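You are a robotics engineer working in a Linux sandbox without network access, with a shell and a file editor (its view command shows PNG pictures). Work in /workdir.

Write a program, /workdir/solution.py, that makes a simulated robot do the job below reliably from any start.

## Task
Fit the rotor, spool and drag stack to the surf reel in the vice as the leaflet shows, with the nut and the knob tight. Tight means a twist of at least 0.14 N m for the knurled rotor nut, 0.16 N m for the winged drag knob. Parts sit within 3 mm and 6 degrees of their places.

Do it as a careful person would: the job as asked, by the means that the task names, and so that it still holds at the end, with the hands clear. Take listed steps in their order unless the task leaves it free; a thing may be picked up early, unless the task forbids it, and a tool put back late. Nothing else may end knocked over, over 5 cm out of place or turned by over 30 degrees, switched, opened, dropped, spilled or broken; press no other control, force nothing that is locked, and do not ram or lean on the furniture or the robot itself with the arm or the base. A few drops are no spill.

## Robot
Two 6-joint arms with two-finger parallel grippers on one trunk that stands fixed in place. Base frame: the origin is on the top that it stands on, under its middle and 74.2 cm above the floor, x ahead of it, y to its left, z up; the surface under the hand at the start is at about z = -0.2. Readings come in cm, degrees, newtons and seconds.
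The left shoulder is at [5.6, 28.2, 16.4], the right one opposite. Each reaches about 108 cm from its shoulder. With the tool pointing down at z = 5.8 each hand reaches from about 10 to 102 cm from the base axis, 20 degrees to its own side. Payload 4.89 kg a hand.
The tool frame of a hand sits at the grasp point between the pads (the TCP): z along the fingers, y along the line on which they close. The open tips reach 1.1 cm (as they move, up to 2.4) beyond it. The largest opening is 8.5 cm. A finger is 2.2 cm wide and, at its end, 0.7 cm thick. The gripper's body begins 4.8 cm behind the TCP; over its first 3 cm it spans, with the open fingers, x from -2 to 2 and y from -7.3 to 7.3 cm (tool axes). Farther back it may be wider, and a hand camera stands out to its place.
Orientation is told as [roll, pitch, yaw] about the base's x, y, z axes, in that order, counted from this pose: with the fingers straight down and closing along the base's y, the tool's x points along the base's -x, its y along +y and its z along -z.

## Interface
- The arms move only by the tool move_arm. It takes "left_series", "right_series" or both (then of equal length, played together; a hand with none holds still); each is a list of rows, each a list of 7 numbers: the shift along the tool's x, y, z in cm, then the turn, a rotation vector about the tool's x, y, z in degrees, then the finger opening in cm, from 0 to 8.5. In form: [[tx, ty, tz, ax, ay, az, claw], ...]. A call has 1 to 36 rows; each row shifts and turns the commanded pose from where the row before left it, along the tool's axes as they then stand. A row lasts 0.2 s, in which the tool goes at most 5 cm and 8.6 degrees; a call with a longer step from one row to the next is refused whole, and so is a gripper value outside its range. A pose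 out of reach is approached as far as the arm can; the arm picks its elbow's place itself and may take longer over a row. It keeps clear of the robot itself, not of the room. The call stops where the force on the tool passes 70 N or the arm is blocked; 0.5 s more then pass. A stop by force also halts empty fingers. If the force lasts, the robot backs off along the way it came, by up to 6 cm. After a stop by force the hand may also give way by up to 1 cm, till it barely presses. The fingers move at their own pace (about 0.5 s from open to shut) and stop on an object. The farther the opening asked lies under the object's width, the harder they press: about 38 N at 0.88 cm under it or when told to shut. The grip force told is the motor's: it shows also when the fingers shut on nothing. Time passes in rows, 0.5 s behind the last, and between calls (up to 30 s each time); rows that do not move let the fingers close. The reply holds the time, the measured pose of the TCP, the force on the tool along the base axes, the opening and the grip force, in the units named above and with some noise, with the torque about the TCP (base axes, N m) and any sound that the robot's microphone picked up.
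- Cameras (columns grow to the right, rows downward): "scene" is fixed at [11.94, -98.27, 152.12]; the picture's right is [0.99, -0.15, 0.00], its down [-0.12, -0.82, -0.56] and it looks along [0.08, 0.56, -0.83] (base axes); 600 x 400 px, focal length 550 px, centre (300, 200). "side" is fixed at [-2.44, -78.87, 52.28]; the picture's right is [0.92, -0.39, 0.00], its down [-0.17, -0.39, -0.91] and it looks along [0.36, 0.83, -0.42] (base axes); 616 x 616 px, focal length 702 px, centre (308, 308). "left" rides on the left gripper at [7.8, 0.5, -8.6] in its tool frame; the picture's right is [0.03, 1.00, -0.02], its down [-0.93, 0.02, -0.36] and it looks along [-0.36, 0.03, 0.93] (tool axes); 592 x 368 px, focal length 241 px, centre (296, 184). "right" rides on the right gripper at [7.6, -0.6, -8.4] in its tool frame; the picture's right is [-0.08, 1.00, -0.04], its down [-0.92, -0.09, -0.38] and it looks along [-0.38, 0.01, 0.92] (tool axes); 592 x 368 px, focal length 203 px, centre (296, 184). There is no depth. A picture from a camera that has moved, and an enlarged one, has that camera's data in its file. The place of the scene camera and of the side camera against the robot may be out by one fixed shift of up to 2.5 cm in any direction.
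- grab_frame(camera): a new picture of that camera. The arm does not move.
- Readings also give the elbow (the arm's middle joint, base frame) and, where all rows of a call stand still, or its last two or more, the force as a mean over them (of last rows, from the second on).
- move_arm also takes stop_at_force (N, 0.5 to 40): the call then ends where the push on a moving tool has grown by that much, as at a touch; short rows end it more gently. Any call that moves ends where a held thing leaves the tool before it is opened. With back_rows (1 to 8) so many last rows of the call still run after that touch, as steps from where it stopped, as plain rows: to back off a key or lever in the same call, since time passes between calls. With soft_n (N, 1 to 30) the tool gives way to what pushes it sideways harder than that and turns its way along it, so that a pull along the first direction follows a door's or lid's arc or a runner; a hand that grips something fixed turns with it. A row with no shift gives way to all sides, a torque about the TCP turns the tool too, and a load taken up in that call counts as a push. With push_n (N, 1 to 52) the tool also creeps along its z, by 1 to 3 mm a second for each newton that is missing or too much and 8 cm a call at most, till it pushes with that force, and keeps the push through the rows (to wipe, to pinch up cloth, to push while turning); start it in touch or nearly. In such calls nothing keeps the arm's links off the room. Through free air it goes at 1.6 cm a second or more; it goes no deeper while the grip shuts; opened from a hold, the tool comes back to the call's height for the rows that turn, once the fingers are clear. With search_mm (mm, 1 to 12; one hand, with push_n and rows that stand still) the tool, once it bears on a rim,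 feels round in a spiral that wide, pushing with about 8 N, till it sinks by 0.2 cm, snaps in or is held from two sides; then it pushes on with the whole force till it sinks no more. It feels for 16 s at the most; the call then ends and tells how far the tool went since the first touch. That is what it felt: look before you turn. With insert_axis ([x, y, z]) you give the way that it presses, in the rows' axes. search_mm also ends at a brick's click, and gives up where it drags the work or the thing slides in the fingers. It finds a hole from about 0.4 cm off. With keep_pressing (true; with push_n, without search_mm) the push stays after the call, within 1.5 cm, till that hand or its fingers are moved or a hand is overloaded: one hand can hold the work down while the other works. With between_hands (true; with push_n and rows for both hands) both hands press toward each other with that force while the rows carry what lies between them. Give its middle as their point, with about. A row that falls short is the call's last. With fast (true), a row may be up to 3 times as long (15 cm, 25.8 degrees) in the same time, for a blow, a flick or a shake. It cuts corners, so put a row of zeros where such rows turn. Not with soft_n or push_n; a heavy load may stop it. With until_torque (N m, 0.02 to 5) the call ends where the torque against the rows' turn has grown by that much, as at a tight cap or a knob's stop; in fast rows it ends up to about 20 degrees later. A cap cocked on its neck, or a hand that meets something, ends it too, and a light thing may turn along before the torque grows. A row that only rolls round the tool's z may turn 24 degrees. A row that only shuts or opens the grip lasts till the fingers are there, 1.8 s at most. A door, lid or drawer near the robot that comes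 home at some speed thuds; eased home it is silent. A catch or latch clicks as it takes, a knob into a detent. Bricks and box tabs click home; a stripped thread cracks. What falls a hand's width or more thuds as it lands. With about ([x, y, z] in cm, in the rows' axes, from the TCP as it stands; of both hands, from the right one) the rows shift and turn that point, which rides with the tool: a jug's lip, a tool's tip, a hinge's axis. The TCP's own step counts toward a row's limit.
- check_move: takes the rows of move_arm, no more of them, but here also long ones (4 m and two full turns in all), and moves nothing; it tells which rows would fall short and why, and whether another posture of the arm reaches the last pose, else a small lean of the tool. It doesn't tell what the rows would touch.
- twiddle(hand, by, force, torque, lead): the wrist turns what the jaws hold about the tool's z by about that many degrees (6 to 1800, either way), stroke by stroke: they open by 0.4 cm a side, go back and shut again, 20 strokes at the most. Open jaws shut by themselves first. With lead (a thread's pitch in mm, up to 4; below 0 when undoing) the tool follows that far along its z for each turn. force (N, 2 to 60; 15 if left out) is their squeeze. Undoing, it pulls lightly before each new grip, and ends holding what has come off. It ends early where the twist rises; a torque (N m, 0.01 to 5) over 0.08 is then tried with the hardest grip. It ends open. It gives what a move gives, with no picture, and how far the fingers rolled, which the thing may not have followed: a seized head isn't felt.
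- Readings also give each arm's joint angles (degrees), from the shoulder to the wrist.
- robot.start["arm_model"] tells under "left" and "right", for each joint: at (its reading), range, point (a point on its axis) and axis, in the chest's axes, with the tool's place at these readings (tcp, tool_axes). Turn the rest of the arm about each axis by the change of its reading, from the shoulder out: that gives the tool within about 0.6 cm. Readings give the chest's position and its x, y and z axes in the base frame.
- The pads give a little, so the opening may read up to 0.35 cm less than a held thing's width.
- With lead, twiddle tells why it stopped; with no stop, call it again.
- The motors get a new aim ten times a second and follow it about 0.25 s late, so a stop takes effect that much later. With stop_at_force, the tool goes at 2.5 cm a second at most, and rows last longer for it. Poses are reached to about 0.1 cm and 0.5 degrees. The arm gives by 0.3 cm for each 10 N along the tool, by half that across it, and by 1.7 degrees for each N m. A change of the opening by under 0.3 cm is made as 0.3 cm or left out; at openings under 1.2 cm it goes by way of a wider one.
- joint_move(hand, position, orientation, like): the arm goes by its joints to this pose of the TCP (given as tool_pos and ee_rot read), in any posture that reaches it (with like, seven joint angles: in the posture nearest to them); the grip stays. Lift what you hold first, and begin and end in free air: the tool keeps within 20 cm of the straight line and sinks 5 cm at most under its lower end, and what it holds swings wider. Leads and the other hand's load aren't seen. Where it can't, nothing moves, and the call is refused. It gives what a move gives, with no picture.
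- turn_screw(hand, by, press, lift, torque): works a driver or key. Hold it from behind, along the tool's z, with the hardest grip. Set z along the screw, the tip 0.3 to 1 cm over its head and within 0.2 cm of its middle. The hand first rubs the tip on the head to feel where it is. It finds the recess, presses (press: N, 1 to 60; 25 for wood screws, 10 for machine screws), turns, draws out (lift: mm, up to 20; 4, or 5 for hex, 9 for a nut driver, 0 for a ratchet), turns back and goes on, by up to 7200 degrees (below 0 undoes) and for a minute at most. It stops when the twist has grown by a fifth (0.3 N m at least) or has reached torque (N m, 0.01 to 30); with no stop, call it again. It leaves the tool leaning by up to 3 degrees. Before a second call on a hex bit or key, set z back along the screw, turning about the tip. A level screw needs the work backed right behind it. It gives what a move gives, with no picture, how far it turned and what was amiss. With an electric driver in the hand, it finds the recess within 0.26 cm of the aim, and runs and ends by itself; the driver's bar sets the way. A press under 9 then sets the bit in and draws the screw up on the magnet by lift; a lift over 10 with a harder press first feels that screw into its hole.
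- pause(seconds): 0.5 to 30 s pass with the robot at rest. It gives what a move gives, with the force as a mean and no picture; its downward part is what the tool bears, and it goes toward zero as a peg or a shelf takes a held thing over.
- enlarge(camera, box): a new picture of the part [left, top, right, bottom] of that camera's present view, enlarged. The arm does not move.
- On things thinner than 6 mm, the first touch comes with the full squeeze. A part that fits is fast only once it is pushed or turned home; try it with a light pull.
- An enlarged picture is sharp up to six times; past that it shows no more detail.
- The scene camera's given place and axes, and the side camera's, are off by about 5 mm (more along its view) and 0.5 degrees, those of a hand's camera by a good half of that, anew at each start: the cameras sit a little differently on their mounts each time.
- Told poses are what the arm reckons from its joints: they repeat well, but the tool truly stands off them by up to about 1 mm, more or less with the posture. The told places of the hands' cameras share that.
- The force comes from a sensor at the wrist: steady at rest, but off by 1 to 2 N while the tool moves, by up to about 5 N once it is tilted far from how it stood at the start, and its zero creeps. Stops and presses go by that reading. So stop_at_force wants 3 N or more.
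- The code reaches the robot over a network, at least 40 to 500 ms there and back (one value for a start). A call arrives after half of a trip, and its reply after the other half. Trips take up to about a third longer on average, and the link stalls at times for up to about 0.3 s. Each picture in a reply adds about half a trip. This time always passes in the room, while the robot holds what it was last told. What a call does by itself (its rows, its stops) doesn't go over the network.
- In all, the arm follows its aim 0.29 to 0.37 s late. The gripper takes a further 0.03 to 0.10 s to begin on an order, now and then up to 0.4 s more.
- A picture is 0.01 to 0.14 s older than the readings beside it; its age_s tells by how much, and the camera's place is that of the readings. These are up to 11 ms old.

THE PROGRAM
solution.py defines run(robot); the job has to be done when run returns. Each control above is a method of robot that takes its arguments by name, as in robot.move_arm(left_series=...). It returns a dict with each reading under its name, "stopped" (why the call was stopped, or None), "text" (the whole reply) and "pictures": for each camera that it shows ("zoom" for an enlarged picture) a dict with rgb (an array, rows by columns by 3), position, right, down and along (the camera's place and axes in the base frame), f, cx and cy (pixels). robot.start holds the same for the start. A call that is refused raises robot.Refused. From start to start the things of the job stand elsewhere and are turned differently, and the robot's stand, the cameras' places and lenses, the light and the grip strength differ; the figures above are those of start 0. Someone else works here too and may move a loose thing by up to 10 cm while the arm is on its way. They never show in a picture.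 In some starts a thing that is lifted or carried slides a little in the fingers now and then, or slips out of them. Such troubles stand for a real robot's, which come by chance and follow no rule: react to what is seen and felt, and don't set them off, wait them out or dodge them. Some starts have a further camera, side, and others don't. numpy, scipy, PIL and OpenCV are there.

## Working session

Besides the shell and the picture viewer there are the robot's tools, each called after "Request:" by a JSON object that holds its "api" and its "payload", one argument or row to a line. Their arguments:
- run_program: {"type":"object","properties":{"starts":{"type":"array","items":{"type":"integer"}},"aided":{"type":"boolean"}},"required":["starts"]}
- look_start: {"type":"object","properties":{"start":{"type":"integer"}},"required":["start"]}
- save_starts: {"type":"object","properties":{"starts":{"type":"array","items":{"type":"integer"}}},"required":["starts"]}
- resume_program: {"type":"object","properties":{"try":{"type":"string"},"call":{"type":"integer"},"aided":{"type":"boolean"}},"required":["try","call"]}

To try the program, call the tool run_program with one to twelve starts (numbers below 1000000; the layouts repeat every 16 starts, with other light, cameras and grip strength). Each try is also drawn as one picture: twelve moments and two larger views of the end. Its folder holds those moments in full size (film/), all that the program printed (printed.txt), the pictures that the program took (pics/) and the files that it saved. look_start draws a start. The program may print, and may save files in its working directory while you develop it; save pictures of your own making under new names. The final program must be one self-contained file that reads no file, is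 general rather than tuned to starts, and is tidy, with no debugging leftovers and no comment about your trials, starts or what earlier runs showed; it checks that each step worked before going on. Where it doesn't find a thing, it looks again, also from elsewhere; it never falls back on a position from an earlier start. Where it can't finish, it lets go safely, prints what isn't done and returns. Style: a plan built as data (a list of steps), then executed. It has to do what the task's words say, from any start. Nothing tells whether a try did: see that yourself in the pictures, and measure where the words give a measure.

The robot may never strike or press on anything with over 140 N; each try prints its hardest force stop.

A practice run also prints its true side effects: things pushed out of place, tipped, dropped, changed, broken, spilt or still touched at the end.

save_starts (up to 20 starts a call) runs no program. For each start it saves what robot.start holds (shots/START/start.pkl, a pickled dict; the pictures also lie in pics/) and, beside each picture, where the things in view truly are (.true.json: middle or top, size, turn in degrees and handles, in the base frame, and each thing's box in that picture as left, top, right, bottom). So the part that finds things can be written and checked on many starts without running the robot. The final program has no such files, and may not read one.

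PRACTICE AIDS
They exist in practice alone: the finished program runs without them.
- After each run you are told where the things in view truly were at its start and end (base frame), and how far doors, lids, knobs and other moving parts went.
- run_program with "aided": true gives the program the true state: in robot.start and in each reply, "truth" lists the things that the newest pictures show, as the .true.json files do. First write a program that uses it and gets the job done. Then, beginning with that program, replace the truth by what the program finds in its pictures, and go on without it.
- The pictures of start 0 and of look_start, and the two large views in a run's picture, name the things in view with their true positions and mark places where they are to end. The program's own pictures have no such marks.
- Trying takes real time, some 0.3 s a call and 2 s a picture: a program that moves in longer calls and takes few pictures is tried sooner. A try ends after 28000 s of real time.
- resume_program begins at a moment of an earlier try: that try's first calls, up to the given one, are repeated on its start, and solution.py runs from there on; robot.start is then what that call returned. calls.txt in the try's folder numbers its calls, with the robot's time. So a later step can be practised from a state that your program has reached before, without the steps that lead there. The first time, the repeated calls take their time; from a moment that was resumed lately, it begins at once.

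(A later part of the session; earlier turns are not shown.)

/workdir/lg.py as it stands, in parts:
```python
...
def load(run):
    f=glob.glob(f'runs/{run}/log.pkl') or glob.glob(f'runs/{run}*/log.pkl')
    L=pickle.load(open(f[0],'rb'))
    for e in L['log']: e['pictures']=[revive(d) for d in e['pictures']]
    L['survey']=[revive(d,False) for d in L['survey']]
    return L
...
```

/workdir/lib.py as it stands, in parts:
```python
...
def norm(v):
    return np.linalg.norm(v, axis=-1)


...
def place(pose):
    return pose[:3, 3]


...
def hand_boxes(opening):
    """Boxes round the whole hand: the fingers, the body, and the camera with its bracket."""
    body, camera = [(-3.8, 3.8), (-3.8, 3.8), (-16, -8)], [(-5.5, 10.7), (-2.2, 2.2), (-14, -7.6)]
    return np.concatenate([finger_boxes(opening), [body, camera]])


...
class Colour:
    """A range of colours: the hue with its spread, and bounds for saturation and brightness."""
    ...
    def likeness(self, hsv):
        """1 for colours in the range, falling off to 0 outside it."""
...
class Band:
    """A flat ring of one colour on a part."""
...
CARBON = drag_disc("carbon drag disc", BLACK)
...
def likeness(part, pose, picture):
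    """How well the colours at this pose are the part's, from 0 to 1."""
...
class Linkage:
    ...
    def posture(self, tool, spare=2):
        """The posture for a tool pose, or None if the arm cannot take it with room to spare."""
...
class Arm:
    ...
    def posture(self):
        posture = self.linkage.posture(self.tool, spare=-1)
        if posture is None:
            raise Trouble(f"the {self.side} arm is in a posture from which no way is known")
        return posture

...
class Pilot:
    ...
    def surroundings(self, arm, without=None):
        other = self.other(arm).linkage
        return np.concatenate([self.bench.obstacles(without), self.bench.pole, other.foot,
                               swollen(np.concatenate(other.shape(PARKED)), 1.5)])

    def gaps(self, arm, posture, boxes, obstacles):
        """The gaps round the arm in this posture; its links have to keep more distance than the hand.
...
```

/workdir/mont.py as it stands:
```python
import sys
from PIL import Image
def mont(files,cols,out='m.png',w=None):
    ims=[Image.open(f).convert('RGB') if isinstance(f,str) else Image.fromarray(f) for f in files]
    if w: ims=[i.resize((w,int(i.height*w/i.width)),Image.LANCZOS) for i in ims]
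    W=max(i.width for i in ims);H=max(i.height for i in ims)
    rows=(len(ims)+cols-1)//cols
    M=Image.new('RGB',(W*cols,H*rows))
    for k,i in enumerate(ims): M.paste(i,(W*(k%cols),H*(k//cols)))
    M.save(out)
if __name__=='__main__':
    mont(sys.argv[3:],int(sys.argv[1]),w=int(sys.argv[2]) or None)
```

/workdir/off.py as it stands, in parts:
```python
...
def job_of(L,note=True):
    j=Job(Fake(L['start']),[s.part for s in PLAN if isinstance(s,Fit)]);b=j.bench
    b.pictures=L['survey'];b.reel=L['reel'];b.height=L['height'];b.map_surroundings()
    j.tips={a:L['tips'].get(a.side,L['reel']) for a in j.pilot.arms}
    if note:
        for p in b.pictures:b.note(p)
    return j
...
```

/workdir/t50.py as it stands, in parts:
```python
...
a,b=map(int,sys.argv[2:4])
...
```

```bash
cd /workdir && cat t50.py t35.py; python t35.py 050_start3001 050_start4025 050_start4073 2>&1 | cut -c1-200 | grep -v "blocked;" | head -40; cat > t56.py <<'E'
from off import *
for r,c in (('050_start3001',168),('050_start4025',155),('050_start4073',154)):
    L=load(r);j=job_of(L);b=j.bench
    print(L['walls'].ravel())
    for m in L['moves']:
        if c-2<=m[0]<=c+1:
            arm=[a for a in j.pilot.arms if a.side==m[1]][0]
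            p=arm.linkage.posture(m[4],-1)
            print(m[0],m[1],m[2],m[3],p,j.pilot.gaps(arm,p,hand_boxes(1),j.pilot.surroundings(arm)))
    for side in ('left','right'):
        arm=[a for a in j.pilot.arms if a.side==side][0];S=j.pilot.surroundings(arm)
        g=sorted((round(j.pilot.gaps(arm,arm.linkage.posture(m[4],-1),hand_boxes(1),S)[5],1),m[0]) for m in L['moves'] if m[1]==side)
        print(side,[(float(a),b) for a,b in g[:12]])
E
python t56.py
```

```text
import pickle,re,glob,sys
L=pickle.load(open(glob.glob(f'runs/{sys.argv[1]}*/log.pkl')[0],'rb'))
a,b=map(int,sys.argv[2:4])
for m in L['moves'][a:b]:
    if m[2]!='move_arm': continue
    t=m[5];s=m[1]
    g=lambda k:re.search(k+r'[^:]*: (.*)',t).group(1)
    print(m[0],s[0],*m[3].values(),g(s+'_tool_pos'),g(s+'_joint'),g('chest position'),*[l[:110] for l in t.split('\n') if not l.startswith(('left_','right_','clock','chest','stops so','left joints','right joints','hardest'))])
import pickle,glob,sys,re,collections
for f in sorted(sum([glob.glob(f'runs/{r}*/log.pkl') for r in sys.argv[1:]],[])):
    L=pickle.load(open(f,'rb'));C=collections.defaultdict(list)
    for m in L['moves']:
        for l in m[5].split('\n'):
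            if not l.startswith(('left_','right_','clock','chest','stops so','left joints','right joints','stopped in','hardest')) and m[2] not in('enlarge','grab_frame'):
                C[re.sub(r'[-\d.]+','#',l)[:70]].append(m[0])
    print(f[5:18],*[f'\n   {k} {v[:3]} x{len(v)}' for k,v in C.items() if not re.search(r'mean|Mean|pushed|push |went|crept',k)])
050_start3001 
   the left upper arm leant on something, up to # N [168, 169] x2 
   left hand out of reach, approached as far as the arm can: row # (row # [1359] x1
050_start4025 
   the left upper arm leant on something, up to # N [155, 156] x2 
   left hand out of reach, approached as far as the arm can: row # (row # [943] x1
050_start4073 
   the left upper arm leant on something, up to # N [154, 155] x2
[  0.99  -0.12 126.17   0.12   0.99  72.85  -0.99   0.12   8.62]
166 left move_arm {} [ 1.98 36.09 70.48 -6.08 -0.05 -2.97] [ 2.15 -0.1   4.    4.    4.    3.  ]
167 left move_arm {} [ 1.97 33.82 67.46 -6.08 -0.05 -2.98] [5.78 3.09 4.   4.   4.   3.  ]
168 left move_arm {} [ -7.72  -9.92 105.62  -6.59   1.29 -90.2 ] [5.78 4.   4.   4.   4.   0.77]
169 left move_arm {} [ -5.3    1.72  95.5   -7.16   1.29 -66.68] [5.78 4.   4.   4.   4.   3.  ]
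left [(0.8, 168), (1.1, 1985), (1.1, 2146), (1.2, 1787), (1.2, 1965), (1.3, 1783), (1.3, 1784), (1.3, 1785), (1.3, 1786), (1.4, 1788), (1.4, 1789), (1.4, 1791)]
right [(0.5, 1536), (0.5, 1537), (0.5, 1538), (0.5, 1539), (0.5, 1540), (0.5, 1572), (0.5, 1573), (0.5, 1574), (0.5, 1575), (0.5, 1920), (0.5, 1921), (0.5, 1922)]
[  0.99  -0.13 126.47   0.13   0.99  73.31  -0.99   0.13   8.62]
153 left move_arm {} [ -7.5   -9.33 107.61  -6.09   1.39 -89.8 ] [5.6  4.   4.   4.   4.   1.01]
154 left enlarge {'camera': 'left', 'box': [117, 132, 368, 288]} [ -7.5   -9.33 107.61  -6.09   1.39 -89.8 ] [5.6  4.   4.   4.   4.   1.01]
155 left move_arm {} [ -7.35 -10.09 109.49  -8.     1.4  -90.7 ] [5.6  4.   4.   4.   4.   0.48]
156 left move_arm {} [ -7.39  -9.34 107.64  -5.99   1.08 -89.69] [5.6  4.   4.   4.   4.   1.03]
left [(0.5, 152), (0.5, 155), (1.0, 153), (1.0, 154), (1.0, 156), (1.2, 82), (1.2, 91), (1.3, 83), (1.3, 84), (1.3, 85), (1.3, 86), (1.3, 87)]
right [(0.2, 1136), (0.2, 1137), (0.2, 1138), (0.2, 1139), (0.2, 1140), (0.2, 1141), (0.2, 1142), (0.2, 1143), (0.3, 1135), (0.4, 1134), (0.4, 1144), (0.6, 746)]
[  0.99  -0.13 125.85   0.13   0.99  72.45  -0.99   0.13   8.62]
152 left move_arm {} [ -7.8   -9.27 107.88  -6.18   1.59 -90.89] [5.84 4.   4.   4.   4.   1.11]
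153 left enlarge {'camera': 'left', 'box': [106, 108, 380, 279]} [ -7.8   -9.27 107.88  -6.18   1.59 -90.89] [5.84 4.   4.   4.   4.   1.11]
154 left move_arm {} [ -7.9  -10.05 109.45  -8.08   1.74 -90.93] [5.84 4.   4.   4.   4.   0.5 ]
155 left move_arm {} [ -7.79  -9.26 107.74  -6.08   1.49 -90.78] [5.84 4.   4.   4.   4.   1.13]
left [(0.5, 154), (0.7, 151), (0.8, 351), (1.1, 152), (1.1, 153), (1.1, 155), (1.3, 88), (1.4, 79), (1.4, 80), (1.4, 81), (1.4, 82), (1.4, 83)]
right [(0.4, 565), (0.4, 566), (0.4, 567), (0.5, 560), (0.5, 561), (0.5, 562), (0.5, 563), (0.5, 564), (0.6, 559), (0.8, 498), (0.8, 499), (0.8, 500)]
```

```bash
cd /workdir && grep -v "STOP.*arm was blocked;" runs/050_start4025/printed.txt | awk '/Done: fit the bronze/{p=1} p' | cut -c1-210 | head -110
```

```text
Done: fit the bronze drag disc.
  [202 c738 t1519] inspect support=0.95 colour=0.99 foot=1.66 stance=0.0 at [26.79 31.64  1.6 ] tilt 0.9 yaw -0.7 TRUE [26.8, 31.5] 1.6 tilt 0 yaw -9.0
  [203 c743 t1540] inspect support=0.94 colour=0.99 foot=1.68 stance=0.0 at [26.77 31.49  1.62] tilt 1.0 yaw 1.1 TRUE [26.8, 31.5] 1.6 tilt 0 yaw -9.0
  [204 c743 t1540] grasp cost=1.79 side=right tilt=20.0 swing=None kind=Grip
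  [205 c750 t1561] hover support=0.87 at [26.77 31.49  1.54] tilt 0.0 yaw 1.1 TRUE [26.8, 31.5] 1.6 tilt 0 yaw -9.0
  [206 c752 t1565] gripped w=3.27 F=[-0.3  0.9  0.5] g=40.1
  [207 c757 t1576] held support=0.85 colour=0.99 d=[-0.01 -0.02 -0.07] r=[ 0.25 -3.69  0.39] at [55.27 22.79 17.69] tilt 3.8 yaw 7.3 TRUE [55.3, 22.8] 17.7 tilt 0 yaw -2.0
  [208 c761 t1583] down hit=True foot=-0.29 F=[-0.8  0.2  1.7]
     STOP 762 stopped in row 2 (right hand): it sank and bears again, or is held fro [55.53 22.66 18.42]
  [209 c762 t1589] searched foot=-0.29 F=[-0.2  1.1  2.7] text=stopped in row 2 (right hand): it sank and bears again, or is held from two sides; the commanded pose is now the measured one
  [210 c765 t1593] seated support=0.87 colour=0.99 at [55.23 22.9  14.65] tilt 0.2 yaw 7.5 TRUE [55.3, 22.9] 14.6 tilt 0 yaw -2.0
Done: fit the carbon drag disc.
  [211 c771 t1722] inspect support=0.55 colour=0.5 foot=1.52 stance=0.0 at [28.28 38.39  1.46] tilt 1.3 yaw -9.3 TRUE [28.4, 38.3] 1.6 tilt 0 yaw 168.0
  [212 c774 t1730] changes n=[[30.5, 31.6, 0.7], [33.8, 30.7, 0.5], [35.7, 37.0, 0.5], [41.6, 30.8, 0.5], [48.3, 29.5, 0.3], [70.1, 17.0, 0.3], [77.1, 3.1, 0.3], [83.6, 30.4, 0.7], [91.5, 29.5, 0.5]]
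  [213 c778 t1740] inspect support=0.46 colour=0.0 foot=1.17 stance=0.0 at [33.29 30.04  1.11] tilt 6.6 yaw 135.9 TRUE [28.4, 38.3] 1.6 tilt 0 yaw 168.0
  [214 c782 t1750] inspect support=0.63 colour=0.0 foot=-0.25 stance=0.0 at [84.29 31.57 -0.31] tilt 96.9 yaw -26.7 TRUE [28.4, 38.3] 1.6 tilt 0 yaw 168.0
  [215 c786 t1762] changes n=[[83.1, 26.6, 0.5]]
  [216 c818 t1821] inspect support=0.98 colour=0.99 foot=1.64 stance=0.0 at [28.38 38.43  1.58] tilt 1.2 yaw -32.0 TRUE [28.4, 38.3] 1.6 tilt 0 yaw 168.0
  [217 c818 t1821] grasp cost=2.91 side=left tilt=40.0 swing=None kind=Pinch
  [218 c824 t1836] hover support=1.0 at [28.38 38.43  1.54] tilt 0.0 yaw -32.0 TRUE [28.4, 38.3] 1.6 tilt 0 yaw 168.0
     STOP 827 stopped in row 6 (left hand): the arm was blocked (hand on something o [29.16 38.51  3.18]
     STOP 828 stopped in row 3 (left hand): the arm was blocked (hand on something o [29.2  38.48  3.29]
  [219 c828 t1846] gripped w=3.25 F=[-1.6 -2.6  1.3] g=18.7
  [220 c833 t1856] held support=0.98 colour=0.99 d=[ 0.07  0.09 -0.03] r=[-0.54 -0.02 -2.01] at [55.22 23.12 17.64] tilt 1.6 yaw -36.2 TRUE [55.2, 23.0] 17.7 tilt 0 yaw 161.0
  [221 c837 t1863] down hit=True foot=0.04 F=[-1.8 -1.7  2.2]
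     STOP 838 stopped in row 2 (left hand): the arm was blocked (hand on something o [56.15 23.2  18.28]
  [222 c838 t1881] searched foot=0.05 F=[-1.7 -1.1  2.5] text=stopped in row 2 (left hand): the arm was blocked (hand on something outside); the commanded pose is now the measured one
  [223 c840 t1882] held support=1.0 colour=0.99 d=[ 0.04  0.01 -0.02] r=[ 0.5  -0.43  0.28] at [55.24 23.03 17.53] tilt 0.7 yaw -37.4 TRUE [55.3, 22.9] 17.6 tilt 1 yaw 159.0
  [224 c844 t1890] down hit=True foot=0.06 F=[-1.5 -1.7  2. ]
     STOP 845 stopped in row 2 (left hand): the arm was blocked (hand on something o [56.26 22.61 18.24]
  [225 c845 t1907] searched foot=0.06 F=[-1.1 -1.6  2. ] text=stopped in row 2 (left hand): the arm was blocked (hand on something outside); the commanded pose is now the measured one
  [226 c847 t1909] held support=0.97 colour=0.99 d=[-0.05  0.03 -0.02] r=[-0.37 -0.96 -0.67] at [55.21 23.04 17.51] tilt 1.3 yaw -37.1 TRUE [55.2, 22.9] 17.5 tilt 1 yaw 159.0
  [227 c851 t1916] down hit=True foot=0.07 F=[-1.6 -2.   2.4]
     STOP 852 stopped in row 2 (left hand): the arm was blocked (hand on something o [56.11 23.17 18.27]
  [228 c852 t1934] searched foot=0.09 F=[-1.5 -1.9  1.6] text=stopped in row 2 (left hand): the arm was blocked (hand on something outside); the commanded pose is now the measured one
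  [229 c854 t1935] held support=0.95 colour=0.99 d=[ 0.02 -0.   -0.  ] r=[0.33 0.01 0.31] at [55.22 23.07 17.52] tilt 0.3 yaw -37.6 TRUE [55.2, 22.9] 17.5 tilt 2 yaw 159.0
  [230 c858 t1942] down hit=True foot=0.08 F=[-1.3 -1.5  2.5]
     STOP 859 stopped in row 2 (left hand): the arm was blocked (hand on something o [56.12 22.79 18.23]
  [231 c859 t1960] searched foot=0.06 F=[-0.1 -1.8  2. ] text=stopped in row 2 (left hand): the arm was blocked (hand on something outside); the commanded pose is now the measured one
Trying again: the pressure plate does not go over the shaft.
  [232 c872 t2027] inspect support=0.55 colour=0.5 foot=2.08 stance=0.0 at [28.75 38.43  2.02] tilt 1.0 yaw -24.8 TRUE [28.5, 38.3] 1.6 tilt 0 yaw 166.0
  [233 c872 t2027] inspect support=0.47 colour=0.5 foot=1.85 stance=180.0 at [28.85 38.43  1.79] tilt 0.9 yaw 30.2 TRUE [28.5, 38.3] 1.6 tilt 0 yaw 166.0
  [234 c875 t2037] changes n=[[30.4, 31.6, 0.7], [32.4, 39.1, 0.4], [33.9, 30.7, 0.5], [35.8, 37.0, 0.4], [41.7, 30.7, 0.5], [48.4, 35.1, 0.3], [48.7, 29.4, 0.3], [70.0, 17.1, 0.3], [76.9, 3.1, 0.3], [83.7, 30.
  [235 c879 t2046] inspect support=0.46 colour=0.0 foot=-0.25 stance=0.0 at [32.82 29.94 -0.31] tilt 11.0 yaw 75.2 TRUE [28.5, 38.3] 1.6 tilt 0 yaw 166.0
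  [236 c879 t2046] inspect support=0.42 colour=0.0 foot=0.68 stance=180.0 at [33.28 30.17  0.62] tilt 37.9 yaw -68.9 TRUE [28.5, 38.3] 1.6 tilt 0 yaw 166.0
  [237 c883 t2056] inspect support=0.44 colour=0.0 foot=0.99 stance=0.0 at [33.17 30.11  0.93] tilt 7.0 yaw -17.6 TRUE [28.5, 38.3] 1.6 tilt 0 yaw 166.0
  [238 c883 t2056] inspect support=0.4 colour=0.0 foot=0.38 stance=180.0 at [32.32 30.66  0.32] tilt 33.2 yaw -76.1 TRUE [28.5, 38.3] 1.6 tilt 0 yaw 166.0
  [239 c887 t2068] inspect support=0.47 colour=0.0 foot=1.05 stance=0.0 at [85.27 31.47  0.99] tilt 73.4 yaw 23.1 TRUE [28.5, 38.3] 1.6 tilt 0 yaw 166.0
  [240 c887 t2068] inspect support=0.6 colour=0.0 foot=0.35 stance=180.0 at [85.08 31.35  0.28] tilt 82.9 yaw 138.0 TRUE [28.5, 38.3] 1.6 tilt 0 yaw 166.0
  [241 c891 t2080] inspect support=0.5 colour=0.0 foot=0.92 stance=0.0 at [39.65 28.53  0.86] tilt 10.6 yaw 106.6 TRUE [28.5, 38.3] 1.6 tilt 0 yaw 166.0
  [242 c891 t2080] inspect support=0.38 colour=0.0 foot=0.77 stance=180.0 at [39.3  28.35  0.71] tilt 29.3 yaw 20.1 TRUE [28.5, 38.3] 1.6 tilt 0 yaw 166.0
  [243 c894 t2087] changes n=[[83.0, 26.7, 0.5]]
  [244 c898 t2094] inspect support=0.31 colour=0.0 foot=1.28 stance=0.0 at [86.46 29.47  1.22] tilt 55.7 yaw -7.8 TRUE [28.5, 38.3] 1.6 tilt 0 yaw 166.0
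  [245 c898 t2094] inspect support=0.7 colour=0.0 foot=0.03 stance=180.0 at [85.95 31.42 -0.03] tilt 115.0 yaw -142.0 TRUE [28.5, 38.3] 1.6 tilt 0 yaw 166.0
  [246 c902 t2103] inspect support=0.3 colour=0.0 foot=1.04 stance=0.0 at [89.01 31.12  0.98] tilt 37.6 yaw 14.8 TRUE [28.5, 38.3] 1.6 tilt 0 yaw 166.0
  [247 c902 t2103] inspect support=0.26 colour=0.0 foot=-0.0 stance=180.0 at [91.34 28.02 -0.07] tilt 21.1 yaw -21.1 TRUE [28.5, 38.3] 1.6 tilt 0 yaw 166.0
  [248 c930 t2201] inspect support=0.46 colour=0.0 foot=1.33 stance=0.0 at [52.67 31.88  1.27] tilt 42.4 yaw 6.1 TRUE [28.5, 38.3] 1.6 tilt 0 yaw 166.0
  [249 c930 t2201] inspect support=0.23 colour=0.0 foot=-0.84 stance=180.0 at [51.54 31.75 -0.9 ] tilt 59.3 yaw 8.3 TRUE [28.5, 38.3] 1.6 tilt 0 yaw 166.0
  [250 c938 t2220] inspect support=0.42 colour=0.0 foot=1.06 stance=0.0 at [34.9  36.89  1.  ] tilt 6.1 yaw 82.8 TRUE [28.5, 38.3] 1.6 tilt 0 yaw 166.0
  [251 c938 t2220] inspect support=0.43 colour=0.0 foot=0.15 stance=180.0 at [34.73 36.9   0.09] tilt 28.9 yaw 5.2 TRUE [28.5, 38.3] 1.6 tilt 0 yaw 166.0
  [252 c942 t2284] inspect support=0.87 colour=0.99 foot=1.58 stance=0.0 at [28.43 38.39  1.52] tilt 0.3 yaw -9.3 TRUE [28.5, 38.3] 1.6 tilt 0 yaw 166.0
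  [253 c942 t2284] inspect support=0.77 colour=0.99 foot=1.18 stance=180.0 at [28.43 38.4   1.12] tilt 0.7 yaw -79.7 TRUE [28.5, 38.3] 1.6 tilt 0 yaw 166.0
  [254 c942 t2284] grasp cost=2.95 side=left tilt=40.0 swing=None kind=Pinch
     NOTE 943 left hand out of reach, approached as far as the arm can: row 2 (row 2: the arm would meet the robot's body; short by 1.5 cm and 2.0 degrees)
Trying again: the left hand did not get there: stopped in row 2 (left hand): the arm was blocked (arm near the robot's body); the commanded pose is now the measured one.
  [255 c950 t2360] inspect support=0.56 colour=0.5 foot=1.49 stance=0.0 at [28.37 38.38  1.43] tilt 1.1 yaw 1.5 TRUE [28.5, 38.3] 1.6 tilt 0 yaw 166.0
  [256 c950 t2360] inspect support=0.4 colour=0.46 foot=1.97 stance=180.0 at [28.92 38.67  1.91] tilt 15.8 yaw 9.2 TRUE [28.5, 38.3] 1.6 tilt 0 yaw 166.0
  [257 c953 t2379] changes n=[[30.5, 31.6, 0.7], [32.4, 39.0, 0.4], [33.8, 30.7, 0.5], [35.9, 36.9, 0.4], [41.9, 30.4, 0.5], [48.3, 29.5, 0.3], [70.1, 17.1, 0.3], [83.6, 30.4, 0.7], [91.5, 29.5, 0.5]]
  [258 c957 t2395] inspect support=0.49 colour=0.0 foot=1.17 stance=0.0 at [84.2  30.44  1.11] tilt 70.8 yaw 9.5 TRUE [28.5, 38.3] 1.6 tilt 0 yaw 166.0
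  [259 c957 t2395] inspect support=0.58 colour=0.0 foot=0.31 stance=180.0 at [83.99 31.75  0.25] tilt 95.6 yaw -14.2 TRUE [28.5, 38.3] 1.6 tilt 0 yaw 166.0
  [260 c961 t2423] inspect support=0.48 colour=0.0 foot=1.36 stance=0.0 at [33.31 30.2   1.3 ] tilt 15.8 yaw 75.7 TRUE [28.5, 38.3] 1.6 tilt 0 yaw 166.0
  [261 c961 t2423] inspect support=0.41 colour=0.0 foot=1.42 stance=180.0 at [33.55 30.31  1.36] tilt 48.4 yaw 27.3 TRUE [28.5, 38.3] 1.6 tilt 0 yaw 166.0
  [262 c964 t2450] changes n=[[82.9, 26.6, 0.5]]
  [263 c997 t2674] inspect support=0.9 colour=0.99 foot=1.62 stance=0.0 at [28.42 38.37  1.56] tilt 0.3 yaw -2.5 TRUE [28.5, 38.3] 1.6 tilt 0 yaw 166.0
  [264 c997 t2674] inspect support=0.8 colour=0.99 foot=1.25 stance=180.0 at [28.42 38.4   1.19] tilt 1.0 yaw -47.8 TRUE [28.5, 38.3] 1.6 tilt 0 yaw 166.0
  [265 c1000 t2696] grasp cost=4.21 side=right tilt=30.0 swing=None kind=Pinch
  [266 c1007 t2716] hover support=1.0 at [28.42 38.37  1.54] tilt 0.0 yaw -2.5 TRUE [28.5, 38.3] 1.6 tilt 0 yaw 166.0
  [267 c1011 t2725] gripped w=3.25 F=[0.  0.3 8.7] g=7.5
  [268 c1016 t2740] held support=0.95 colour=0.99 d=[-0.02  0.1  -0.04] r=[ 1.37 -1.05 -1.5 ] at [55.13 22.79 17.68] tilt 1.1 yaw -155.6 TRUE [55.2, 22.8] 17.7 tilt 0 yaw 7.0
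  [269 c1020 t2747] down hit=True foot=-0.02 F=[0.7 2.5 1.8]
     STOP 1021 stopped in row 2 (right hand): the arm was blocked (hand on something  [54.88 23.28 18.45]
  [270 c1021 t2765] searched foot=-0.02 F=[-0.2  2.4  1.7] text=stopped in row 2 (right hand): the arm was blocked (hand on something outside); the commanded pose is now the measured one
  [271 c1023 t2767] held support=1.0 colour=0.99 d=[ 0.02  0.02 -0.03] r=[-0.37 -1.71 -0.68] at [55.22 22.89 17.69] tilt 1.9 yaw -157.1 TRUE [55.2, 22.9] 17.6 tilt 2 yaw 5.0
  [272 c1027 t2774] down hit=True foot=0.0 F=[0.7 2.8 1.4]
     STOP 1028 stopped in row 2 (right hand): the arm was blocked (hand on something  [54.67 22.81 18.45]
  [273 c1028 t2792] searched foot=0.03 F=[0.8 2.  0.2] text=stopped in row 2 (right hand): the arm was blocked (hand on something outside); the commanded pose is now the measured one
  [274 c1030 t2794] held support=0.99 colour=0.99 d=[ 0.   -0.02 -0.  ] r=[-0.38 -0.05  0.26] at [55.19 22.96 17.6 ] tilt 0.1 yaw -158.2 TRUE [55.2, 23.0] 17.6 tilt 0 yaw 5.0
  [275 c1034 t2801] down hit=True foot=0.01 F=[0.4 3.1 1.5]
     STOP 1035 stopped in row 2 (right hand): the arm was blocked (hand on something  [54.63 22.73 18.45]
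  [276 c1035 t2819] searched foot=0.03 F=[1.4 2.9 1.2] text=stopped in row 2 (right hand): the arm was blocked (hand on something outside); the commanded pose is now the measured one
  [277 c1037 t2821] held support=0.99 colour=0.99 d=[-0.01 -0.01 -0.01] r=[-0.28 -0.04  0.11] at [55.24 22.91 17.62] tilt 0.1 yaw -158.0 TRUE [55.3, 22.9] 17.6 tilt 0 yaw 5.0
  [278 c1041 t2828] down hit=True foot=0.01 F=[1.3 2.4 1.1]
     STOP 1042 stopped in row 2 (right hand): the arm was blocked (hand on something  [54.61 23.1  18.42]
  [279 c1042 t2846] searched foot=-0.0 F=[0.8 2.9 1.6] text=stopped in row 2 (right hand): the arm was blocked (hand on something outside); the commanded pose is now the measured one
Trying again: the pressure plate does not go over the shaft.
  [280 c1057 t2979] inspect support=0.47 colour=0.5 foot=0.72 stance=0.0 at [27.87 38.84  0.66] tilt 4.0 yaw -2.8 TRUE [28.4, 38.4] 1.6 tilt 0 yaw 162.0
  [281 c1057 t2979] inspect support=0.38 colour=0.5 foot=0.19 stance=180.0 at [27.78 38.86  0.13] tilt 6.7 yaw 1.5 TRUE [28.4, 38.4] 1.6 tilt 0 yaw 162.0
  [282 c1060 t2986] changes n=[[30.5, 30.6, 0.7], [32.4, 39.0, 0.4], [33.9, 30.6, 0.5], [36.0, 36.9, 0.4], [41.6, 30.8, 0.5], [48.3, 29.4, 0.3], [77.0, 3.2, 0.3], [83.6, 30.5, 0.7], [91.7, 29.4, 0.5]]
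  [283 c1064 t2996] inspect support=0.42 colour=0.0 foot=0.81 stance=0.0 at [33.2  30.23  0.75] tilt 15.8 yaw -84.3 TRUE [28.4, 38.4] 1.6 tilt 0 yaw 162.0
  [284 c1064 t2996] inspect support=0.44 colour=0.0 foot=0.07 stance=180.0 at [33.11 30.22  0.01] tilt 33.8 yaw 53.8 TRUE [28.4, 38.4] 1.6 tilt 0 yaw 162.0
  [285 c1068 t3007] inspect support=0.51 colour=0.0 foot=1.23 stance=0.0 at [39.71 28.73  1.17] tilt 12.0 yaw -25.2 TRUE [28.4, 38.4] 1.6 tilt 0 yaw 162.0
  [286 c1068 t3007] inspect support=0.4 colour=0.0 foot=1.19 stance=180.0 at [40.02 28.81  1.13] tilt 43.4 yaw -29.5 TRUE [28.4, 38.4] 1.6 tilt 0 yaw 162.0
  [287 c1072 t3018] inspect support=0.55 colour=0.0 foot=2.33 stance=0.0 at [86.46 29.6   2.27] tilt 75.2 yaw -7.4 TRUE [28.4, 38.4] 1.6 tilt 0 yaw 162.0
  [288 c1072 t3018] inspect support=0.62 colour=0.0 foot=1.18 stance=180.0 at [84.5  31.57  1.12] tilt 100.3 yaw -27.6 TRUE [28.4, 38.4] 1.6 tilt 0 yaw 162.0
  [289 c1076 t3030] inspect support=0.44 colour=0.0 foot=0.4 stance=0.0 at [33.07 30.13  0.33] tilt 8.2 yaw 6.6 TRUE [28.4, 38.4] 1.6 tilt 0 yaw 162.0
  [290 c1076 t3030] inspect support=0.4 colour=0.0 foot=0.24 stance=180.0 at [33.2  30.43  0.18] tilt 32.9 yaw 107.7 TRUE [28.4, 38.4] 1.6 tilt 0 yaw 162.0
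  [291 c1079 t3040] changes n=[[83.0, 26.7, 0.5]]
  [292 c1083 t3047] inspect support=0.44 colour=0.0 foot=0.4 stance=0.0 at [84.25 30.4   0.33] tilt 66.7 yaw -18.5 TRUE [28.4, 38.4] 1.6 tilt 0 yaw 162.0
  [293 c1083 t3047] inspect support=0.53 colour=0.0 foot=2.52 stance=180.0 at [84.73 29.45  2.46] tilt 65.6 yaw -13.9 TRUE [28.4, 38.4] 1.6 tilt 0 yaw 162.0
  [294 c1110 t3101] inspect support=0.39 colour=0.0 foot=1.91 stance=0.0 at [45.3  31.19  1.85] tilt 53.1 yaw 41.0 TRUE [28.4, 38.4] 1.6 tilt 0 yaw 162.0
```

```bash
cd /workdir && python lg.py 050_start4025 4 400 211 216 232 252 && grep -v "STOP.*arm was blocked;" runs/050_start4073/printed.txt | awk '/Done: fit the bronze/{p=1} p' | cut -c1-210 | head -40; grep -h -o "leant on something, up to [0-9]* N" -r runs/050_start*/calls.txt | head; python - <<'E'
import pickle,re
for s in (3001,4025,4073):
    L=pickle.load(open(f'/workdir/runs/050_start{s}/log.pkl','rb'))
    print([re.findall('leant on.*',m[5]) for m in L['moves'] if 'leant' in m[5]], re.findall('hardest.*',L['moves'][-1][5]))
E
```

```text
Done: fit the bronze drag disc.
  [120 c520 t1216] inspect support=0.67 colour=0.96 foot=0.06 stance=0.0 at [26.51  1.03 -0.17] tilt 32.8 yaw -5.9 TRUE [26.8, 31.5] 1.4 tilt 0 yaw -9.0
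  [121 c520 t1216] grasp cost=1.98 side=right tilt=20.0 swing=None kind=Grip
  [122 c524 t1235] hover support=0.5 at [26.51  1.03 -0.17] tilt 32.8 yaw -5.9 TRUE [26.8, 31.5] 1.4 tilt 0 yaw -9.0
Trying again: the fingers met something beside the carbon drag disc.
  [123 c530 t1244] inspect support=0.65 colour=0.96 foot=0.07 stance=0.0 at [26.48  0.94 -0.16] tilt 27.3 yaw -1.9 TRUE [26.8, 31.5] 1.4 tilt 0 yaw -9.0
  [124 c530 t1244] grasp cost=3.89 side=right tilt=30.0 swing=None kind=Pinch
Trying again: the hand met something on its way to the carbon drag disc.
  [125 c537 t1269] inspect support=0.64 colour=0.93 foot=-0.65 stance=0.0 at [26.14  1.11 -0.87] tilt 24.3 yaw 30.8 TRUE [26.8, 31.5] 1.4 tilt 0 yaw -9.0
  [126 c541 t1283] changes n=[[46.4, 27.1, 0.4], [57.6, 25.0, 0.3], [80.0, 27.0, 0.3]]
  [127 c544 t1286] changes n=[[54.4, 27.6, 0.3], [83.1, 30.6, 0.7], [91.3, 29.3, 0.5]]
  [128 c548 t1293] inspect support=0.73 colour=0.11 foot=0.35 stance=0.0 at [81.29 31.4   0.12] tilt 74.6 yaw -106.2 TRUE [55.3, 22.9] 13.8 tilt 0 yaw -178.0
  [129 c552 t1302] inspect support=0.93 colour=0.99 foot=1.59 stance=0.0 at [26.78 31.4   1.37] tilt 1.3 yaw -0.0 TRUE [26.8, 31.5] 1.4 tilt 0 yaw -9.0
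  [130 c557 t1322] inspect support=0.95 colour=0.99 foot=1.5 stance=0.0 at [26.55 31.4   1.28] tilt 1.0 yaw 0.3 TRUE [26.8, 31.5] 1.4 tilt 0 yaw -9.0
  [131 c557 t1322] grasp cost=2.42 side=right tilt=20.0 swing=None kind=Grip
  [132 c564 t1343] hover support=0.86 at [26.55 31.4   1.28] tilt 0.0 yaw 0.3 TRUE [26.8, 31.5] 1.4 tilt 0 yaw -9.0
  [133 c566 t1348] gripped w=3.28 F=[1.  2.3 2.3] g=28.2
  [134 c571 t1358] held support=0.91 colour=0.99 d=[ 0.04 -0.02 -0.02] r=[ 0.45 -1.32  0.4 ] at [55.05 22.96 17.29] tilt 1.5 yaw -7.5 TRUE [55.2, 22.9] 17.4 tilt 1 yaw -16.0
  [135 c574 t1364] down hit=True foot=-0.33 F=[-0.6 -0.6  2.2]
  [136 c577 t1368] seated support=0.91 colour=0.97 at [55.08 22.98 14.29] tilt 0.1 yaw -7.3 TRUE [55.3, 22.9] 14.1 tilt 0 yaw -39.0
Done: fit the carbon drag disc.
  [137 c584 t1500] inspect support=0.43 colour=0.5 foot=0.18 stance=0.0 at [27.6  37.75 -0.05] tilt 5.7 yaw 3.1 TRUE [28.4, 38.3] 1.4 tilt 0 yaw 168.0
  [138 c587 t1507] changes n=[[46.4, 27.1, 0.3], [57.5, 25.0, 0.3], [80.0, 27.1, 0.4]]
  [139 c590 t1510] changes n=[[54.3, 27.8, 0.4], [83.1, 30.7, 0.7], [91.3, 29.3, 0.5]]
  [140 c594 t1517] inspect support=0.35 colour=0.0 foot=0.97 stance=0.0 at [84.54 29.93  0.74] tilt 66.7 yaw -3.6 TRUE [28.4, 38.3] 1.4 tilt 0 yaw 168.0
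  [141 c602 t1583] inspect support=0.51 colour=0.5 foot=1.47 stance=0.0 at [28.32 38.14  1.24] tilt 1.2 yaw 8.6 TRUE [28.4, 38.3] 1.4 tilt 0 yaw 168.0
  [142 c625 t1635] inspect support=0.4 colour=0.0 foot=0.39 stance=0.0 at [52.88 31.16  0.16] tilt 17.2 yaw 19.0 TRUE [28.4, 38.3] 1.4 tilt 0 yaw 168.0
  [143 c638 t1672] inspect support=0.34 colour=0.97 foot=0.99 stance=0.0 at [93.14  8.76  0.77] tilt 38.4 yaw -5.5 TRUE [28.4, 38.3] 1.4 tilt 0 yaw 168.0
  [144 c643 t1689] inspect support=0.36 colour=0.0 foot=1.18 stance=0.0 at [91.03 29.93  0.95] tilt 47.6 yaw -18.5 TRUE [28.4, 38.3] 1.4 tilt 0 yaw 168.0
  [145 c647 t1698] inspect support=0.41 colour=0.95 foot=0.59 stance=0.0 at [104.8    9.3    0.36] tilt 28.2 yaw 15.8 TRUE [28.4, 38.3] 1.4 tilt 0 yaw 168.0
  [146 c651 t1706] inspect support=0.14 colour=0.0 foot=8.15 stance=0.0 at [82.05 28.65  7.93] tilt 47.4 yaw -1.8 TRUE [28.4, 38.3] 1.4 tilt 0 yaw 168.0
  [147 c655 t1714] inspect support=0.47 colour=0.89 foot=2.22 stance=0.0 at [101.03   4.02   1.99] tilt 15.6 yaw -0.6 TRUE [28.4, 38.3] 1.4 tilt 0 yaw 168.0
  [148 c658 t1723] changes n=[[46.3, 27.1, 0.3], [80.0, 27.1, 0.4]]
  [149 c661 t1726] changes n=[[54.3, 27.8, 0.3], [83.0, 30.7, 0.7], [91.2, 29.3, 0.5]]
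  [150 c665 t1733] inspect support=0.54 colour=0.0 foot=1.41 stance=0.0 at [84.15 30.22  1.18] tilt 72.9 yaw -37.1 TRUE [28.4, 38.3] 1.4 tilt 0 yaw 168.0
  [151 c665 t1733] inspect support=0.61 colour=0.0 foot=-0.43 stance=180.0 at [82.62 31.65 -0.66] tilt 86.4 yaw -12.9 TRUE [28.4, 38.3] 1.4 tilt 0 yaw 168.0
  [152 c673 t1793] inspect support=0.5 colour=0.5 foot=1.46 stance=0.0 at [28.29 38.2   1.24] tilt 1.1 yaw -8.8 TRUE [28.4, 38.3] 1.4 tilt 0 yaw 168.0
  [153 c673 t1793] inspect support=0.41 colour=0.5 foot=1.08 stance=180.0 at [28.3  38.2   0.86] tilt 0.5 yaw -34.5 TRUE [28.4, 38.3] 1.4 tilt 0 yaw 168.0
  [154 c698 t1848] inspect support=0.27 colour=0.0 foot=1.5 stance=0.0 at [44.27 28.41  1.27] tilt 48.9 yaw 1.7 TRUE [28.4, 38.3] 1.4 tilt 0 yaw 168.0
  [155 c698 t1848] inspect support=0.4 colour=0.0 foot=1.86 stance=180.0 at [44.37 27.99  1.64] tilt 61.9 yaw 58.0 TRUE [28.4, 38.3] 1.4 tilt 0 yaw 168.0
[['leant on something, up to 19 N'], ['leant on something, up to 17 N']] []
[['leant on something, up to 79 N'], ['leant on something, up to 23 N']] ['hardest press of base, trunk or arm so far: 78 N']
[['leant on something, up to 34 N'], ['leant on something, up to 13 N']] []
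```

View /workdir/m.png

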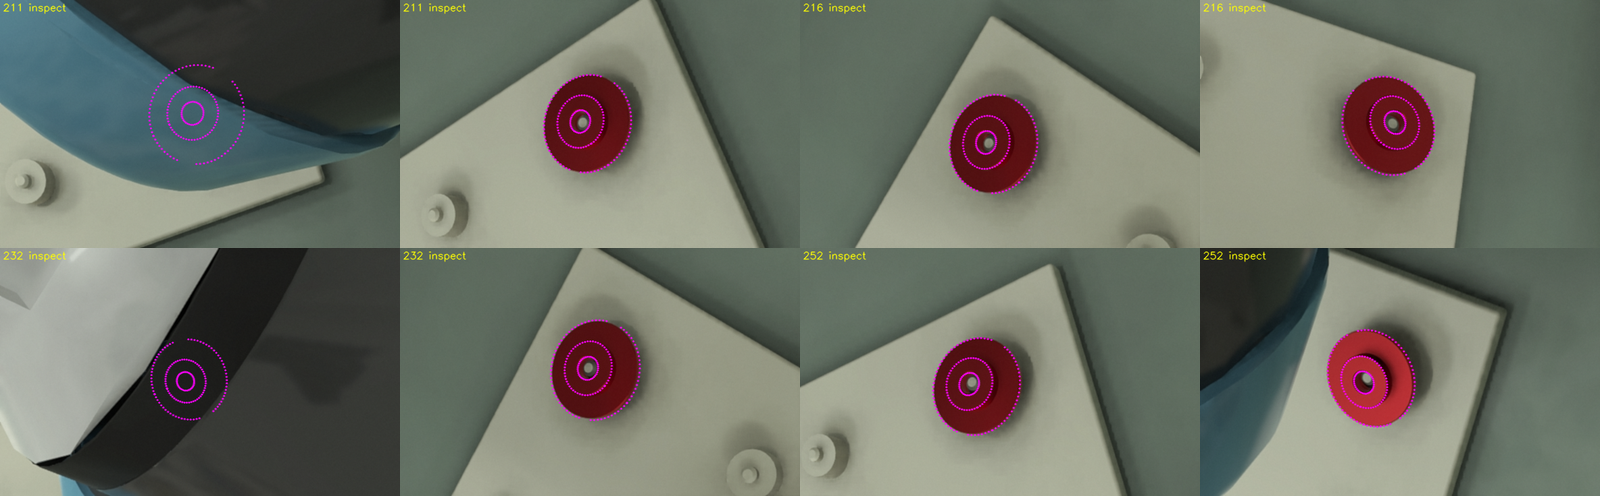

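```bash
cd /workdir; cat lg.py; cat > t57.py <<'E'
from off import *
import glob
rows=[]
hole=Band(0,.3,.15,Colour(brightness=(70,1000)));out=Band(1.7,2.1,.15,Colour(brightness=(70,1000)))
for d in sorted(sum([glob.glob(f'runs/{r}_*') for r in sys.argv[1:]],[])):
    try: L=load(d[5:])
    except Exception as e: print(d,e);continue
    for i,e in enumerate(L['log']):
        if e['tag']=='inspect' and e['part']==CARBON.name and e['values']['support']*e['values']['colour']>.4:
            v=e['values'];f=lambda b:np.mean([likeness(replace(CARBON,bands=(b,)),e['pose'],p) for p in e['pictures']])
            err=norm(place(e['pose'])[:2]-e['truth'][0]['centre'][:2]) if e['truth'] else -1
            rows.append((round(v['support'],2),round(v['colour'],2),round(f(hole),2),round(f(out),2),round(err,1),d[5:],i))
rows.sort()
for r in rows:
    if r[0]<.83 or r[2]<.8 or r[3]<.9 or r[4]>.5: print(*r)
print(len(rows))
E
python t57.py 034 035 040 043 050
```

```text
from lib import *
import lib,pickle,glob,sys
from mont import mont
PARTS={p.name:p for p in vars(lib).values() if isinstance(p,Part)}
def revive(d,mask=True):
    p=Picture.__new__(Picture);p.__dict__.update({k:v for k,v in d.items() if k not in('mask','corr')});p.camera=Camera(d['corr'])
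    if mask: p.unhidden=np.unpackbits(d['mask'])[:p.size.prod()].reshape(p.rgb.shape[:2]).copy()
    return p
def load(run):
    f=glob.glob(f'runs/{run}/log.pkl') or glob.glob(f'runs/{run}*/log.pkl')
    L=pickle.load(open(f[0],'rb'))
    for e in L['log']: e['pictures']=[revive(d) for d in e['pictures']]
    L['survey']=[revive(d,False) for d in L['survey']]
    return L
def draw(part,pose,p,col=(255,0,255),im=None,text=None):
    if im is None:
        im=p.rgb.copy()
        c,_=cv2.findContours(1-p.unhidden,cv2.RETR_LIST,cv2.CHAIN_APPROX_NONE);cv2.drawContours(im,c,-1,(0,255,255),1)
    if pose is not None:
      for u in p.project(carry(pose,outline(part,pose,p)[0])):
        if np.abs(u).max()<5000: cv2.circle(im,tuple(np.round((u-.5)*8).astype(int)),7,col,-1,cv2.LINE_AA,3)
    if text: cv2.putText(im,text,(4,16),0,.5,(255,255,0),1,cv2.LINE_AA)
    return im
def show(L,idx,cols=3,w=592):
    ims=[]
    for i in idx:
        e=L['log'][i]
        for p in e['pictures']: ims.append(draw(PARTS[e['part']],e['pose'],p,text=f"{i} {e['tag']}"))
    mont(ims,cols,w=w)
if __name__=='__main__':
    show(load(sys.argv[1]),[int(a) for a in sys.argv[4:]],int(sys.argv[2]),int(sys.argv[3]))
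0.64 0.93 0.33 0.63 30.4 050_start4073 125
0.65 0.96 0.33 0.53 30.6 050_start4073 123
0.67 0.96 0.35 0.52 30.5 050_start4073 120
0.73 0.99 0.98 1.0 0.1 040_start156 79
132
```

```bash
cd /workdir && sed -e "s/=='inspect'/=='seated'/" -e 's/if r\[0\]<.83.*: print/if r[3]<.85: print/' t57.py > t58.py; python t58.py 034 035 040 043 050 | tail -40
```

```text
0.74 0.96 0.0 0.65 0.0 034_start108 103
0.74 0.96 0.07 0.63 0.0 040_start158 100
0.75 0.92 0.46 0.64 0.1 040_start157 183
0.75 0.94 0.3 0.62 0.0 035_start131 119
0.75 0.94 0.36 0.64 -1 043_start2009 124
0.75 0.95 0.32 0.62 -1 043_start2014 113
0.76 0.87 0.0 0.71 0.0 034_start112 106
0.76 0.91 0.16 0.75 0.1 040_start149 92
0.76 0.92 0.45 0.65 0.1 035_start138 127
0.77 0.91 0.21 0.64 0.1 035_start133 89
0.77 0.93 0.09 0.63 0.1 035_start138 112
0.77 0.95 0.04 0.61 0.1 034_start98 106
0.78 0.92 0.42 0.68 0.0 040_start155 140
0.78 0.94 0.39 0.63 0.1 035_start106 132
0.78 0.95 0.33 0.66 0.1 035_start132 131
0.8 0.85 0.0 0.65 0.0 034_start100 98
0.8 0.86 0.0 0.58 0.0 034_start111 105
0.8 0.92 0.2 0.67 0.1 040_start146 117
0.8 0.94 0.51 0.65 0.1 040_start148 126
0.8 0.96 0.12 0.56 0.1 034_start108 117
0.81 0.91 0.37 0.62 0.1 035_start135 121
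0.81 0.94 0.27 0.63 0.1 034_start120 118
0.82 0.91 0.22 0.61 0.0 034_start126 122
0.82 0.92 0.2 0.71 0.0 034_start112 134
0.82 0.92 0.45 0.66 0.1 035_start133 117
0.83 0.83 0.0 0.65 0.1 034_start111 90
0.83 0.85 0.0 0.59 0.1 034_start102 99
0.83 0.89 0.02 0.64 0.0 034_start112 120
0.83 0.95 0.38 0.61 0.0 050_start3001 286
0.85 0.94 0.46 0.68 0.1 034_start106 92
0.85 0.98 0.62 0.68 0.1 050_start3001 302
0.87 0.92 0.23 0.65 0.0 034_start111 119
0.87 0.99 0.8 0.76 0.1 050_start4025 210
0.88 0.91 0.23 0.6 0.1 034_start102 114
0.88 0.91 0.37 0.61 0.0 034_start100 131
0.88 0.97 0.53 0.68 0.1 050_start4073 111
0.89 0.98 0.71 0.77 0.1 050_start4025 194
0.9 0.92 0.0 0.63 0.1 034_start100 112
0.91 0.97 0.71 0.79 0.2 050_start4073 136
121
```

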